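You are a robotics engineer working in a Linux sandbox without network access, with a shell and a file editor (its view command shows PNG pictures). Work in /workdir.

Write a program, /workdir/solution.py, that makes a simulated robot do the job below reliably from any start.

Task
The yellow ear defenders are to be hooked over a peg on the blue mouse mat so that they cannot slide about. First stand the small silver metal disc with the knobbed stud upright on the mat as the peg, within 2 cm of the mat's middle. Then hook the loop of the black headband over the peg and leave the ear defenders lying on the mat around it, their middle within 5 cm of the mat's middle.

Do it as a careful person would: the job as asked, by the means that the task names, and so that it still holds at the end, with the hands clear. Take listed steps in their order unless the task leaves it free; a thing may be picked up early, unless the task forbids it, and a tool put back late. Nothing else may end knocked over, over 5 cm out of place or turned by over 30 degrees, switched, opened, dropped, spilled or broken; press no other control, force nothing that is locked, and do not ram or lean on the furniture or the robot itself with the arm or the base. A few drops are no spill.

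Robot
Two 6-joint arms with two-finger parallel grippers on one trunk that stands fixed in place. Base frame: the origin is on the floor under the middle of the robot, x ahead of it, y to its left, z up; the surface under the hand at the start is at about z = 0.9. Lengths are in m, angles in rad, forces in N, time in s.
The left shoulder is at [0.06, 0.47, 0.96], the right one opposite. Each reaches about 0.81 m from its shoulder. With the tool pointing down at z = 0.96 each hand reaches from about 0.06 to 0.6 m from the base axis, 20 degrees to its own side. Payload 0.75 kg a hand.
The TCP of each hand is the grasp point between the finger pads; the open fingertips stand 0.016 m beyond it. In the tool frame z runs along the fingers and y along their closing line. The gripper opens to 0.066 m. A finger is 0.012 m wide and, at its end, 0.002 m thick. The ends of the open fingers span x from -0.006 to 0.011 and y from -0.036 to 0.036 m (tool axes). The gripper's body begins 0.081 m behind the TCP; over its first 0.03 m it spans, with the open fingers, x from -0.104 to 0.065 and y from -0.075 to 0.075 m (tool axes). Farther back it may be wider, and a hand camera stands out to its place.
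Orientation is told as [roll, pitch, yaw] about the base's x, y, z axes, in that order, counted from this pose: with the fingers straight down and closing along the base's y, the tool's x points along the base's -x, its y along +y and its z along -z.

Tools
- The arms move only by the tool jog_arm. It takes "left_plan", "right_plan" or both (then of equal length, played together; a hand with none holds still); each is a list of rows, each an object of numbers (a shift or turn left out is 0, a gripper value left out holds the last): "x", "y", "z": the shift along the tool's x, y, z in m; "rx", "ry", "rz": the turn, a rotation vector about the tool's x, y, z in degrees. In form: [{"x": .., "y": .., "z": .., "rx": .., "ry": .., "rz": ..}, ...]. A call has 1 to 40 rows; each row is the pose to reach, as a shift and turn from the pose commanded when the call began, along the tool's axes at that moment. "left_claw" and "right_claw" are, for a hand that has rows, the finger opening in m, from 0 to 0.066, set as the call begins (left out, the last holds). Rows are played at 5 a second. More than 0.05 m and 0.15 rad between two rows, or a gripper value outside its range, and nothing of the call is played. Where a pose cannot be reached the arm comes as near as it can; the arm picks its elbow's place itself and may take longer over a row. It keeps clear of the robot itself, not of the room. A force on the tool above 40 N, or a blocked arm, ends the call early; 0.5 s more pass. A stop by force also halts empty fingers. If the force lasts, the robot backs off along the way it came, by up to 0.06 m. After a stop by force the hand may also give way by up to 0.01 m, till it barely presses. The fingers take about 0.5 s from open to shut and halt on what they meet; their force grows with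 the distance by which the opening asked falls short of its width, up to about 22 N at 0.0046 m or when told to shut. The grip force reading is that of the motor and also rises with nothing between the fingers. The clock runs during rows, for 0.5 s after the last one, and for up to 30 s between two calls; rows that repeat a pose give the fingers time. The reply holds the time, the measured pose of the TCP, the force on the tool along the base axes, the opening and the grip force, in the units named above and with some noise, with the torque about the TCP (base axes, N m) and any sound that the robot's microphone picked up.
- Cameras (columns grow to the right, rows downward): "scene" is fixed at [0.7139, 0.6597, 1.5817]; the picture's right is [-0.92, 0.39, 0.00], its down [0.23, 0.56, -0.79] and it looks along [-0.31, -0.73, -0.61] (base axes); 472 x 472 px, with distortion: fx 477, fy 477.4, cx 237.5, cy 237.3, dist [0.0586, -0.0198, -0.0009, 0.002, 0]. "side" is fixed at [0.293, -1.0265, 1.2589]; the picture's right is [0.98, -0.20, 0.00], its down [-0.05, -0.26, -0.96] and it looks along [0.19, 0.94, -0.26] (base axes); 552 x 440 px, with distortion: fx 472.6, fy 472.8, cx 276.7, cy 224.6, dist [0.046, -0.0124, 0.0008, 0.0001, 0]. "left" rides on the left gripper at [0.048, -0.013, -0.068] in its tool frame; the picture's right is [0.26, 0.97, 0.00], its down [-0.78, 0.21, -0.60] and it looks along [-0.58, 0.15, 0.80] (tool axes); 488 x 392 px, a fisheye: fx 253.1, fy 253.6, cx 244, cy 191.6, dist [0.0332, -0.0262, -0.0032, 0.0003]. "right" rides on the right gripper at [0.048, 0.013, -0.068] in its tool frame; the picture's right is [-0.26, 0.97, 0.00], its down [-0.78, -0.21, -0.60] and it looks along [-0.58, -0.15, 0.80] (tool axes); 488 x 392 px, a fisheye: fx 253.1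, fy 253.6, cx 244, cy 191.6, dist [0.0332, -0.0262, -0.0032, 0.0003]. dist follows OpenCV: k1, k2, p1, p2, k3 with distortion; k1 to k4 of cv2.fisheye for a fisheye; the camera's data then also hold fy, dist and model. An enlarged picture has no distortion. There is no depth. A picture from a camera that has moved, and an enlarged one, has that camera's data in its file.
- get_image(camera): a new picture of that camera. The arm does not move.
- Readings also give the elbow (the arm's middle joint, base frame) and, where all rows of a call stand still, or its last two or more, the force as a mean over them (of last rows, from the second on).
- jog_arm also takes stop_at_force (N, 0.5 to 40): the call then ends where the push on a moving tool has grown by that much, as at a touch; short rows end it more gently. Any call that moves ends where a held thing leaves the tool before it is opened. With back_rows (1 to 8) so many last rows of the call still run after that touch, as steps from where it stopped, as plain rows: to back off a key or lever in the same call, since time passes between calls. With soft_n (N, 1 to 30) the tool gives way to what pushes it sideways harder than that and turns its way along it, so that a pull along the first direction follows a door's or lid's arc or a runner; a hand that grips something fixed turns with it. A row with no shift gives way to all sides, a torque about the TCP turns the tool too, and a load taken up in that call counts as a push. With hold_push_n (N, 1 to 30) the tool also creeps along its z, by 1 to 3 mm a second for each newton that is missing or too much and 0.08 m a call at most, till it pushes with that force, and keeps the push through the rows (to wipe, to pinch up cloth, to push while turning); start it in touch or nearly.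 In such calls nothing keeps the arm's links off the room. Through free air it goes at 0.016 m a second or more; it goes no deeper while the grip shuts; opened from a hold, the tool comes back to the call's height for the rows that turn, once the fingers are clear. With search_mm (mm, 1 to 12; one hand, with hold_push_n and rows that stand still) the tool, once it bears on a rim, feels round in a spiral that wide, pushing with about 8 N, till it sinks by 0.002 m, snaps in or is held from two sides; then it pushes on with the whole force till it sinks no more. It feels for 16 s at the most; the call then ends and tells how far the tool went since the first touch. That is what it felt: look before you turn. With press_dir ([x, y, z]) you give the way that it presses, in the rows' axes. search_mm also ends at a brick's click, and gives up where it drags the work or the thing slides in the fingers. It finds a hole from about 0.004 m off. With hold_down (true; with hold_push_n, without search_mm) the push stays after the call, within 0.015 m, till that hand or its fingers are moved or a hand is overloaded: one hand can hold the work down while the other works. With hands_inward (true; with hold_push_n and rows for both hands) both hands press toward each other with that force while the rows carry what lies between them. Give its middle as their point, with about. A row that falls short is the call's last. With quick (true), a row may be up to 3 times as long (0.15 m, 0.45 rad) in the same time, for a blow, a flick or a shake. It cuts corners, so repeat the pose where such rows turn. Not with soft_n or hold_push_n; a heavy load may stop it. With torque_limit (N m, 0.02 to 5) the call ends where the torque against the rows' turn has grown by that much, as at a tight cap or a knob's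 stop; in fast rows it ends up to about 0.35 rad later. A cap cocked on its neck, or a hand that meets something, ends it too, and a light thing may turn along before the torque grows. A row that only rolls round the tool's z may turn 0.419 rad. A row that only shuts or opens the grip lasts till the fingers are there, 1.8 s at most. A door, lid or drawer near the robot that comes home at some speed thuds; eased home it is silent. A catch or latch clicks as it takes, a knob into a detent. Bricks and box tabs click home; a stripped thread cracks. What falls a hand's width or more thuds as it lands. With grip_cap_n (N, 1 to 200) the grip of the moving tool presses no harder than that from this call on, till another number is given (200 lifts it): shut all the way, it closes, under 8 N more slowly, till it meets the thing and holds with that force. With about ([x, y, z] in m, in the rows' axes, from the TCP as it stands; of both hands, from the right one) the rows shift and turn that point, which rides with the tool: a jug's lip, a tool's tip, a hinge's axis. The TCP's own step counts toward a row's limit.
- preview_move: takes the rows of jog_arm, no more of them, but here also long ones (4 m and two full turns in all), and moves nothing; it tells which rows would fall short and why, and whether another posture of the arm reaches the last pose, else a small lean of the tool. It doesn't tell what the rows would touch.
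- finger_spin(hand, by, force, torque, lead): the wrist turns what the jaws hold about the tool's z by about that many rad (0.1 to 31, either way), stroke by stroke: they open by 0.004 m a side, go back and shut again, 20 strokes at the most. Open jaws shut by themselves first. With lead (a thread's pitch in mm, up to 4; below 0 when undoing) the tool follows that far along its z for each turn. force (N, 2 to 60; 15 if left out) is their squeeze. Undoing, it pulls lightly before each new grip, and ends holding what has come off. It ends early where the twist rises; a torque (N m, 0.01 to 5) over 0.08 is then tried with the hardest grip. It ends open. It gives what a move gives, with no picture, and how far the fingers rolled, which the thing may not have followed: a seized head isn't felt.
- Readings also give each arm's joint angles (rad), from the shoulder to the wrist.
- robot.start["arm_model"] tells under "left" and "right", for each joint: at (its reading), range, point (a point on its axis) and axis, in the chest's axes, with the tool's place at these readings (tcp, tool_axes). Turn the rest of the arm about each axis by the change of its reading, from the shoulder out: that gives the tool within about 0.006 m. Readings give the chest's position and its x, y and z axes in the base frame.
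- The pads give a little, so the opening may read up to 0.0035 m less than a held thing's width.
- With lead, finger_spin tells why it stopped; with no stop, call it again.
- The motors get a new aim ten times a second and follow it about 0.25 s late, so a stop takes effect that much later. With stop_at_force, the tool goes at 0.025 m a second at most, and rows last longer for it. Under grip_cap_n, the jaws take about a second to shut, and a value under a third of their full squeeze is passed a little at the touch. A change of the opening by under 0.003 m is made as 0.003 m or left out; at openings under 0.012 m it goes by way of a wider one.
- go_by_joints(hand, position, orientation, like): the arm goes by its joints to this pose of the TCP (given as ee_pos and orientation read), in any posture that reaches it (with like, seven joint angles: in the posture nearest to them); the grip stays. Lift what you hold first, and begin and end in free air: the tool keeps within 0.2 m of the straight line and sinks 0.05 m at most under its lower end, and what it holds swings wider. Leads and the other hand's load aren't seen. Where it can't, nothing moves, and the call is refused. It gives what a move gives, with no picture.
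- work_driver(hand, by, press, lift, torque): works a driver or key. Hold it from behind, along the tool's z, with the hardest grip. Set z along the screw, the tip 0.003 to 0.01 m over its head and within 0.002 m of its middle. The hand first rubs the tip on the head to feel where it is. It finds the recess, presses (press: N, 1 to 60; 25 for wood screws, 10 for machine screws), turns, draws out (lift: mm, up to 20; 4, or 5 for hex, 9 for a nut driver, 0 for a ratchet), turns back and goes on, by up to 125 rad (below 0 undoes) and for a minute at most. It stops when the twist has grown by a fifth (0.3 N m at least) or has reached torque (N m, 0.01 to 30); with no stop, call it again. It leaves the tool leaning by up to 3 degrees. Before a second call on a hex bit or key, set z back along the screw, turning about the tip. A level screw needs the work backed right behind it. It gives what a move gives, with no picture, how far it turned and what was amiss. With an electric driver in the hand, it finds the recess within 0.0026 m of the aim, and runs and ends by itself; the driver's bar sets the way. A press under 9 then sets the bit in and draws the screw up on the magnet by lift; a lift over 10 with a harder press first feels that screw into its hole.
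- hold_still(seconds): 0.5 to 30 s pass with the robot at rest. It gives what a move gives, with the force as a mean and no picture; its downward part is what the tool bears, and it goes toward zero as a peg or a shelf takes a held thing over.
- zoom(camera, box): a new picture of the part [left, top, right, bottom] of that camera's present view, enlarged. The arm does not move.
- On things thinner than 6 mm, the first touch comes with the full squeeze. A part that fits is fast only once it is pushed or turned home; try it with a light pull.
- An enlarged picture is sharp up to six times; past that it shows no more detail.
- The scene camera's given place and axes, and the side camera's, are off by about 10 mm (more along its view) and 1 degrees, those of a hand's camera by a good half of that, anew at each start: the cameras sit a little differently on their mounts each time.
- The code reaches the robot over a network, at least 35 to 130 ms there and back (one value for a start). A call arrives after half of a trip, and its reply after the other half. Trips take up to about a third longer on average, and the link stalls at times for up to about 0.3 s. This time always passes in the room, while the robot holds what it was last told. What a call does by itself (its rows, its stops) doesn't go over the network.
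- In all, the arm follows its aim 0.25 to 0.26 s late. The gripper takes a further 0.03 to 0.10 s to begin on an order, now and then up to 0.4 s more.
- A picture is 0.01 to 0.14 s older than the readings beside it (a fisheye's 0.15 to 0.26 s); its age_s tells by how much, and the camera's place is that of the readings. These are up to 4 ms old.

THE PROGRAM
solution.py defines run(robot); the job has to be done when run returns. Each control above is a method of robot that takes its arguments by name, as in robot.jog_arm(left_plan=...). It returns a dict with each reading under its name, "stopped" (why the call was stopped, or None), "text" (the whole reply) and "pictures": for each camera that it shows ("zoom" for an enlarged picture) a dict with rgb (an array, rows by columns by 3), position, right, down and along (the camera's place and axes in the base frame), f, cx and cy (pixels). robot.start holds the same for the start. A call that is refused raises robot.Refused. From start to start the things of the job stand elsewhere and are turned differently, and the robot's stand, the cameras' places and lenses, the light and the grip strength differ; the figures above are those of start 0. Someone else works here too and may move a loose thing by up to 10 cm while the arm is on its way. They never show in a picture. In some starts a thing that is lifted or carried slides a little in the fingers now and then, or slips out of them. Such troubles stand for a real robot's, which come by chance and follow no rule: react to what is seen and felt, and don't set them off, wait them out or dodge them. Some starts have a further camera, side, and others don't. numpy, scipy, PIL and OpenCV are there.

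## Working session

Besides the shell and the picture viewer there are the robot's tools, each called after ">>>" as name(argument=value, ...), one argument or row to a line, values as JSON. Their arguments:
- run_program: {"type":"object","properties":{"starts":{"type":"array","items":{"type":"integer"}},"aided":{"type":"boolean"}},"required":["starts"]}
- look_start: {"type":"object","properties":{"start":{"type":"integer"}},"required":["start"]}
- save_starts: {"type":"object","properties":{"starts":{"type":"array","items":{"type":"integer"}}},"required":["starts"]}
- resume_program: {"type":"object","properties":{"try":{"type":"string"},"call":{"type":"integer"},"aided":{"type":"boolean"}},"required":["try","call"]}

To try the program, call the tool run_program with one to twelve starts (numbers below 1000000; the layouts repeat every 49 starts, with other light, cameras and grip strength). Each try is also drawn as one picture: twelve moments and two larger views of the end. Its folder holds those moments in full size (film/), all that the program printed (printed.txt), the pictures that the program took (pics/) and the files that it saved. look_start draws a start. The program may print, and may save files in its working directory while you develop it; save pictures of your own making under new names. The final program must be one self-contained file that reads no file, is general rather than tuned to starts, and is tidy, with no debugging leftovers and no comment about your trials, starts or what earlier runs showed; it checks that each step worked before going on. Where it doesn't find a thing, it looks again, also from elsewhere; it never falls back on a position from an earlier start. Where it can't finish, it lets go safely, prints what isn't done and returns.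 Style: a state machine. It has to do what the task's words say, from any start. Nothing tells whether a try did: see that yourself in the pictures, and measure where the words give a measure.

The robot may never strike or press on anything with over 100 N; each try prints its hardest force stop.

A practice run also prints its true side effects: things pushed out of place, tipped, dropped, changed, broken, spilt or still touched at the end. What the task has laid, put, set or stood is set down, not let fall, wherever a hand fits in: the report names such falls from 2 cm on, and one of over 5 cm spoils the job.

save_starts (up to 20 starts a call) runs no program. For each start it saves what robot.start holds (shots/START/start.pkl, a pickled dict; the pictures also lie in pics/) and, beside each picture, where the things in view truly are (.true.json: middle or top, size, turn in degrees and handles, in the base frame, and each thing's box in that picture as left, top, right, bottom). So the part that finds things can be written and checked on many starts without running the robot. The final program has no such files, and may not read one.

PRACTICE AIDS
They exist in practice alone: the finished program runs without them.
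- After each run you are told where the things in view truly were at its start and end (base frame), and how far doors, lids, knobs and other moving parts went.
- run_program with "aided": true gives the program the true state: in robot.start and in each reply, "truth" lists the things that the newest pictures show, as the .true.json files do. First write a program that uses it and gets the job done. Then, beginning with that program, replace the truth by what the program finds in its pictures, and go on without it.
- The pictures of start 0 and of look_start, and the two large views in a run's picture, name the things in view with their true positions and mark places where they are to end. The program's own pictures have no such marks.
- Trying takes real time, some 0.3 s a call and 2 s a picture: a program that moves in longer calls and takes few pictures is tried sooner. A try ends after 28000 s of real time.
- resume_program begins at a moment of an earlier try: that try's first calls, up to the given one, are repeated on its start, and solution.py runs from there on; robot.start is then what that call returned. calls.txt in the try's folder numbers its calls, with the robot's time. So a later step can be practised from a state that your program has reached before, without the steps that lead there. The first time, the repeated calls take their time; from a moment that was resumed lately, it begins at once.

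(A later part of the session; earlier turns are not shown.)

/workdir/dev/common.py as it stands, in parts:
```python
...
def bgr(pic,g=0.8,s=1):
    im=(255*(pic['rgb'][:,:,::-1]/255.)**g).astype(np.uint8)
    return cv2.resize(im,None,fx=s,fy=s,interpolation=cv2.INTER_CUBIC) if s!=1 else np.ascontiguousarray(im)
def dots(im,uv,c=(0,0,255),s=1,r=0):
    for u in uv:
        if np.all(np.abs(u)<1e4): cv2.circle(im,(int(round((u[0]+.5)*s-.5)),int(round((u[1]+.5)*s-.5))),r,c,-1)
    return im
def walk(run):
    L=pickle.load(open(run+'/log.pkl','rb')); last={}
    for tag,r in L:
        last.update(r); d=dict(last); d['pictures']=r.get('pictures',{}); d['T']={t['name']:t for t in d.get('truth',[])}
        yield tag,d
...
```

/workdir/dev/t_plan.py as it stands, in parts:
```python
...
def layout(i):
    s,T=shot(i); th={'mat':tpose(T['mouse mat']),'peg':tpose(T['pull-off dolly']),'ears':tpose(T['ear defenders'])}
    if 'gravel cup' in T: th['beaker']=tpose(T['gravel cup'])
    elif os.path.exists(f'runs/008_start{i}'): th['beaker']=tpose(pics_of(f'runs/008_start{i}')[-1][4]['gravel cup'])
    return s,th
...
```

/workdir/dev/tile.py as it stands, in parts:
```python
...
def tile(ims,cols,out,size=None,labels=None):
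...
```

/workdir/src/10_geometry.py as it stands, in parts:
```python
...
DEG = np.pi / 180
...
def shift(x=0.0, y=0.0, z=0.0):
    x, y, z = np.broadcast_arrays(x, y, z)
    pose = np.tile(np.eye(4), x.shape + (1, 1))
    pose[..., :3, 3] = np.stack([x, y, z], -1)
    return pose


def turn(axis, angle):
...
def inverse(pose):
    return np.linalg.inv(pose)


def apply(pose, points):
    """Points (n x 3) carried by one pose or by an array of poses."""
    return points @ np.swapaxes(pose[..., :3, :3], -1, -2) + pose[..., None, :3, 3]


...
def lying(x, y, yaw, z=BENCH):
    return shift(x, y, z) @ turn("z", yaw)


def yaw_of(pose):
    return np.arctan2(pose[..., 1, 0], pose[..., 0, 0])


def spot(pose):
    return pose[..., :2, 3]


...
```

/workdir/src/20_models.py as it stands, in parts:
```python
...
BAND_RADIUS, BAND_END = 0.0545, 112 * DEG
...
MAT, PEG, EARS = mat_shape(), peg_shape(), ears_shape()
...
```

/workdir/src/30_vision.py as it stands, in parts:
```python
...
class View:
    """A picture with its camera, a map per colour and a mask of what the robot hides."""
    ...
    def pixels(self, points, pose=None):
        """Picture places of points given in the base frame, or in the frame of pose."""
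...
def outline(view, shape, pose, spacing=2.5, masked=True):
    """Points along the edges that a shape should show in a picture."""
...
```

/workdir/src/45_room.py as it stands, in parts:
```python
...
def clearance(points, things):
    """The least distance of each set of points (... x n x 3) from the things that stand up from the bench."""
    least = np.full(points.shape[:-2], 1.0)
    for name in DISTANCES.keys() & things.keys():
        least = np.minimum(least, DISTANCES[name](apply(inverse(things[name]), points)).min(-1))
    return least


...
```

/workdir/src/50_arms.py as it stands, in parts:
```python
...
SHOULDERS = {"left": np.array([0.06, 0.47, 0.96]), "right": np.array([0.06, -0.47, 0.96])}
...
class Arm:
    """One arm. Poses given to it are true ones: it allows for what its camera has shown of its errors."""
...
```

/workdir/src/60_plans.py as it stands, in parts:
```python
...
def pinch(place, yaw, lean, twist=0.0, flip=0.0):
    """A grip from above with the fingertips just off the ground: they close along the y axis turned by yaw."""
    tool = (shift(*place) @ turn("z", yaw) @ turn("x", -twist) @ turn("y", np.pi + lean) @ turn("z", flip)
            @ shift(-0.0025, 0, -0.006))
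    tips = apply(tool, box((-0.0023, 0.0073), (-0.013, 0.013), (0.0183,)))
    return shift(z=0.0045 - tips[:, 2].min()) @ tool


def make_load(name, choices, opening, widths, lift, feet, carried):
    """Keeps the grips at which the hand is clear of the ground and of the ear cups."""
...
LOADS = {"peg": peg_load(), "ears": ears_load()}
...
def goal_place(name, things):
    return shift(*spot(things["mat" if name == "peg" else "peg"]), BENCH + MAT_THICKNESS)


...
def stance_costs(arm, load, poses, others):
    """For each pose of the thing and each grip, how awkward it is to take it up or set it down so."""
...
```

```bash
cd /workdir; cat > dev/t_far.py <<'E'
import os; os.chdir('/workdir')
from t_plan import *
BK={4:(0.5,0.431),27:(0.5,0.454),34:(0.62,0.47),36:(0.45,0.507)}
def lay(i):
    s,th=layout(i)
    if 'beaker' not in th: th['beaker']=lying(*BK[i],0)
    return s,th
def displaced(i,rng,s,th):
    edge=min(th['peg'][0,3]-0.025,apply(th['mat'],MAT[0].points)[:,0].min(),apply(th['ears'],LOADS['ears'].feet)[:,0].min())
    for _ in range(100):
        an=rng.uniform(0,7); p=shift(0.08*np.cos(an),0.08*np.sin(an))@th['ears']@turn('z',rng.normal(0,0.15)); P=apply(p,LOADS['ears'].carried)
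        if clearance(P*[1,1,0]+[0,0,.91],{k:v for k,v in th.items() if k=='beaker'})>0 and P[:,0].max()<0.8 and P[:,0].min()>edge-0.03: return p
    return th['ears']
def band(angles,leans,skews,ups):
    ch=[];meta=[]
    for an in angles:
        for ln in leans:
            for sk in skews:
                for up in ups:
                    for fl in(0,np.pi):
                        a=an*DEG; pl=(0.985*BAND_RADIUS*np.sin(a),0.037+BAND_RADIUS*np.cos(a))
                        ch.append((shift(z=up)@pinch(pl,-a,ln*DEG,(10*np.cos(a)+sk)*DEG,fl),float(len(meta)))); meta.append((an,ln,sk,up))
    L=LOADS['ears']; L=make_load('ears',ch,0.032,L.widths,0.008,L.feet,L.carried); M=np.array(meta)[L.costs.astype(int)]
    return L._replace(costs=0*L.costs),M
def cup():
    ch=[];meta=[]
    for sd in(-1,1):
        for ln in(0,15,30,42,54):
            for fl in(0,np.pi):
                t=shift(sd*0.037,-0.045,0.041)@turn('z',np.pi/2)@turn('y',np.pi-ln*DEG)@turn('z',fl)@shift(-0.0025,0,-0.0183-0.016)
                ch.append((t,0.)); meta.append((sd,ln,fl))
    L=LOADS['ears']; L=make_load('cup',[(g,float(k)) for k,(g,_) in enumerate(ch)],0.06,L.widths,0.008,L.feet,L.carried); M=np.array(meta)[L.costs.astype(int)]
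    return L._replace(costs=0*L.costs,name='ears'),M
if __name__=='__main__':
    B,M=band(range(-100,101,10),(-55,-48,-40,-32,-24,-16,-8,0,8,16,24,32,40,48,55),(-30,-20,-10,0,10,20,30,40),(0,0.012)); C,MC=cup(); print(len(M),len(MC))
    rng=np.random.default_rng(0); n=0; fails=0
    for i in range(40):
        s,th=lay(i); arms=[Arm(None,s,h) for h in SHOULDERS]; th['peg']=goal_place('peg',th); e0=th['ears']
        for k in range(6):
            th['ears']=e0
            if k: th['ears']=displaced(i,rng,s,th)
            oth={a:b for a,b in th.items() if a!='ears'}; n+=1
            if any(np.isfinite(stance_costs(a,LOADS['ears'],th['ears'][None],oth)).any() for a in arms): continue
            fails+=1; c=np.min([stance_costs(a,B,th['ears'][None],oth)[0] for a in arms],0); ok=np.isfinite(c)
            cc=np.min([stance_costs(a,C,th['ears'][None],oth)[0] for a in arms],0)
            best=np.argsort(c+np.abs(M[:,2])*0.1+M[:,3]*30)[:2]
            print(i,k,'%.2f %.2f %4.0f'%(*spot(th['ears']),yaw_of(th['ears'])/DEG),'band',ok.sum(),[M[b].tolist()+[round(c[b],1)] for b in best if ok[b]],'cup',np.isfinite(cc).sum(),'%.1f'%cc.min())
    print(fails,n)
E
cd dev; python3 t_far.py | sed 's/np.float64//g; s/\.0,/,/g'
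```

```text
5006 20
8 2 0.66 0.36  -28 band 0 [] cup 4 0.5
8 3 0.73 0.34  -15 band 5 [[-90, -16, 20, 0, (0.9)], [-80, -32, 20, 0.012, (0.6)]] cup 0 inf
8 5 0.64 0.35  -13 band 18 [[-100, -8, 10, 0.012, (0.4)], [-90, -8, 10, 0.012, (0.4)]] cup 0 inf
10 1 0.53 0.10 -103 band 62 [[-60, -24, 0, 0.012, (0.7)], [-50, -40, 10, 0.012, (0.5)]] cup 8 0.2
10 2 0.54 0.09 -101 band 61 [[-50, -40, 10, 0.012, (0.5)], [-60, -32, 10, 0.012, (0.6)]] cup 8 0.1
10 3 0.54 0.04  -98 band 88 [[-50, -40, 10, 0.012, (0.8)], [-60, -32, 10, 0.012, (1.1)]] cup 14 0.2
10 5 0.54 0.05 -100 band 80 [[-50, -40, 10, 0.012, (0.9)], [50, 48, 20, 0.012, (0.2)]] cup 8 0.1
11 0 0.52 0.12  -90 band 1 [[80, 32, 40, 0.012, (1.7)]] cup 17 0.1
11 1 0.60 0.11  -82 band 0 [] cup 10 0.2
11 2 0.60 0.10 -107 band 0 [] cup 6 0.1
11 3 0.55 0.04  -85 band 8 [[-80, -24, 10, 0.012, (0.7)], [-100, -8, 20, 0.012, (1.2)]] cup 10 0.1
11 4 0.60 0.12  -92 band 0 [] cup 6 0.2
11 5 0.60 0.11  -97 band 0 [] cup 7 0.1
13 0 0.71 0.06  158 band 23 [[50, 48, 20, 0.012, (1.3)], [40, 48, 20, 0.012, (1.6)]] cup 0 inf
13 2 0.73 -0.02  167 band 58 [[-10, 48, 20, 0.012, (1.6)], [0, 48, 20, 0.012, (1.8)]] cup 0 inf
13 4 0.72 0.14  168 band 64 [[50, 40, 20, 0, (0.6)], [50, 48, 20, 0.012, (0.3)]] cup 0 inf
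17 0 0.63 0.18  -85 band 28 [[-50, -40, 10, 0.012, (0.6)], [-60, -32, 10, 0.012, (0.8)]] cup 14 0.1
17 1 0.59 0.25  -87 band 7 [[-50, -24, 0, 0.012, (0.8)], [-60, -16, 0, 0, (1.3)]] cup 18 0.0
17 2 0.57 0.12 -110 band 4 [[-70, -40, 30, 0.012, (0.4)], [-70, -32, 20, 0.012, (1.7)]] cup 13 0.0
27 1 0.52 0.13 -134 band 175 [[60, 24, 0, 0.012, (0.9)], [70, 24, 10, 0, (0.4)]] cup 10 0.0
27 5 0.51 0.13 -122 band 159 [[-60, -24, 0, 0.012, (0.8)], [-70, -24, 10, 0, (0.4)]] cup 9 0.0
34 0 0.62 0.19  -93 band 9 [[-60, -32, 10, 0.012, (1.4)], [-50, -40, 10, 0.012, (1.7)]] cup 14 0.1
34 1 0.69 0.20  -96 band 0 [] cup 12 0.1
34 2 0.61 0.11  -89 band 20 [[-60, -40, 20, 0.012, (0.5)], [-50, -48, 20, 0.012, (0.5)]] cup 12 0.1
34 3 0.68 0.23  -88 band 0 [] cup 12 0.1
34 4 0.65 0.11  -97 band 0 [] cup 11 0.1
34 5 0.57 0.12  -93 band 64 [[-50, -40, 10, 0.012, (0.2)], [-60, -32, 10, 0.012, (0.3)]] cup 14 0.1
35 0 0.65 0.19 -113 band 0 [] cup 5 0.0
35 1 0.69 0.12 -119 band 0 [] cup 4 0.0
35 2 0.67 0.11 -124 band 0 [] cup 4 0.0
35 3 0.65 0.11 -109 band 0 [] cup 9 0.1
35 4 0.66 0.11 -107 band 0 [] cup 12 0.1
35 5 0.70 0.25 -118 band 0 [] cup 2 0.0
33 240
```

```bash
cd /workdir; cat > dev/v3.py <<'E'
from an import *
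cands=[]
for run in sorted(glob.glob('runs/01[01]*')):
    pic=None
    for tag,r in walk(run):
        if tag[0]=='call' and r['pictures']: pic=list(r['pictures'].values())[0]
        if tag[0]=='sight' and 'ears' in tag[3]:
            e=tag[4]['ears']; c=(inverse(e)@tag[5])[:3,3]
            v=View(pic); v.pose=tag[5]; uv=v.pixels(np.array([[0,-0.046,0.05]]),e)[0]
            if 40<uv[1]<170 and 60<uv[0]<420: cands.append((abs(c[0]),c,pic,tag[5],e,uv))
cands.sort(key=lambda x:x[0]); ims=[]
for d,c,pic,pose,e,uv in cands[:6]:
    print(c*1000); v=View(pic); v.pose=pose; im=bgr(pic,0.6,4); dots(im,v.pixels(outline(v,EARS,e,2).points,e),(0,0,255),4,1)
    im=cv2.copyMakeBorder(im,240,240,240,240,0); u=(uv*4).astype(int); ims.append(im[u[1]:u[1]+480,u[0]:u[0]+480])
tile(ims,3,'pics/t.png')
E
cd dev; python3 v3.py
```

```text
[ 11.04  89.93 282.66]
[ 12.45 155.59 149.72]
[ 12.49  87.1  283.61]
[ 19.79 107.37 296.01]
[-19.99 160.26 260.72]
[-25.72 161.01 258.92]
```

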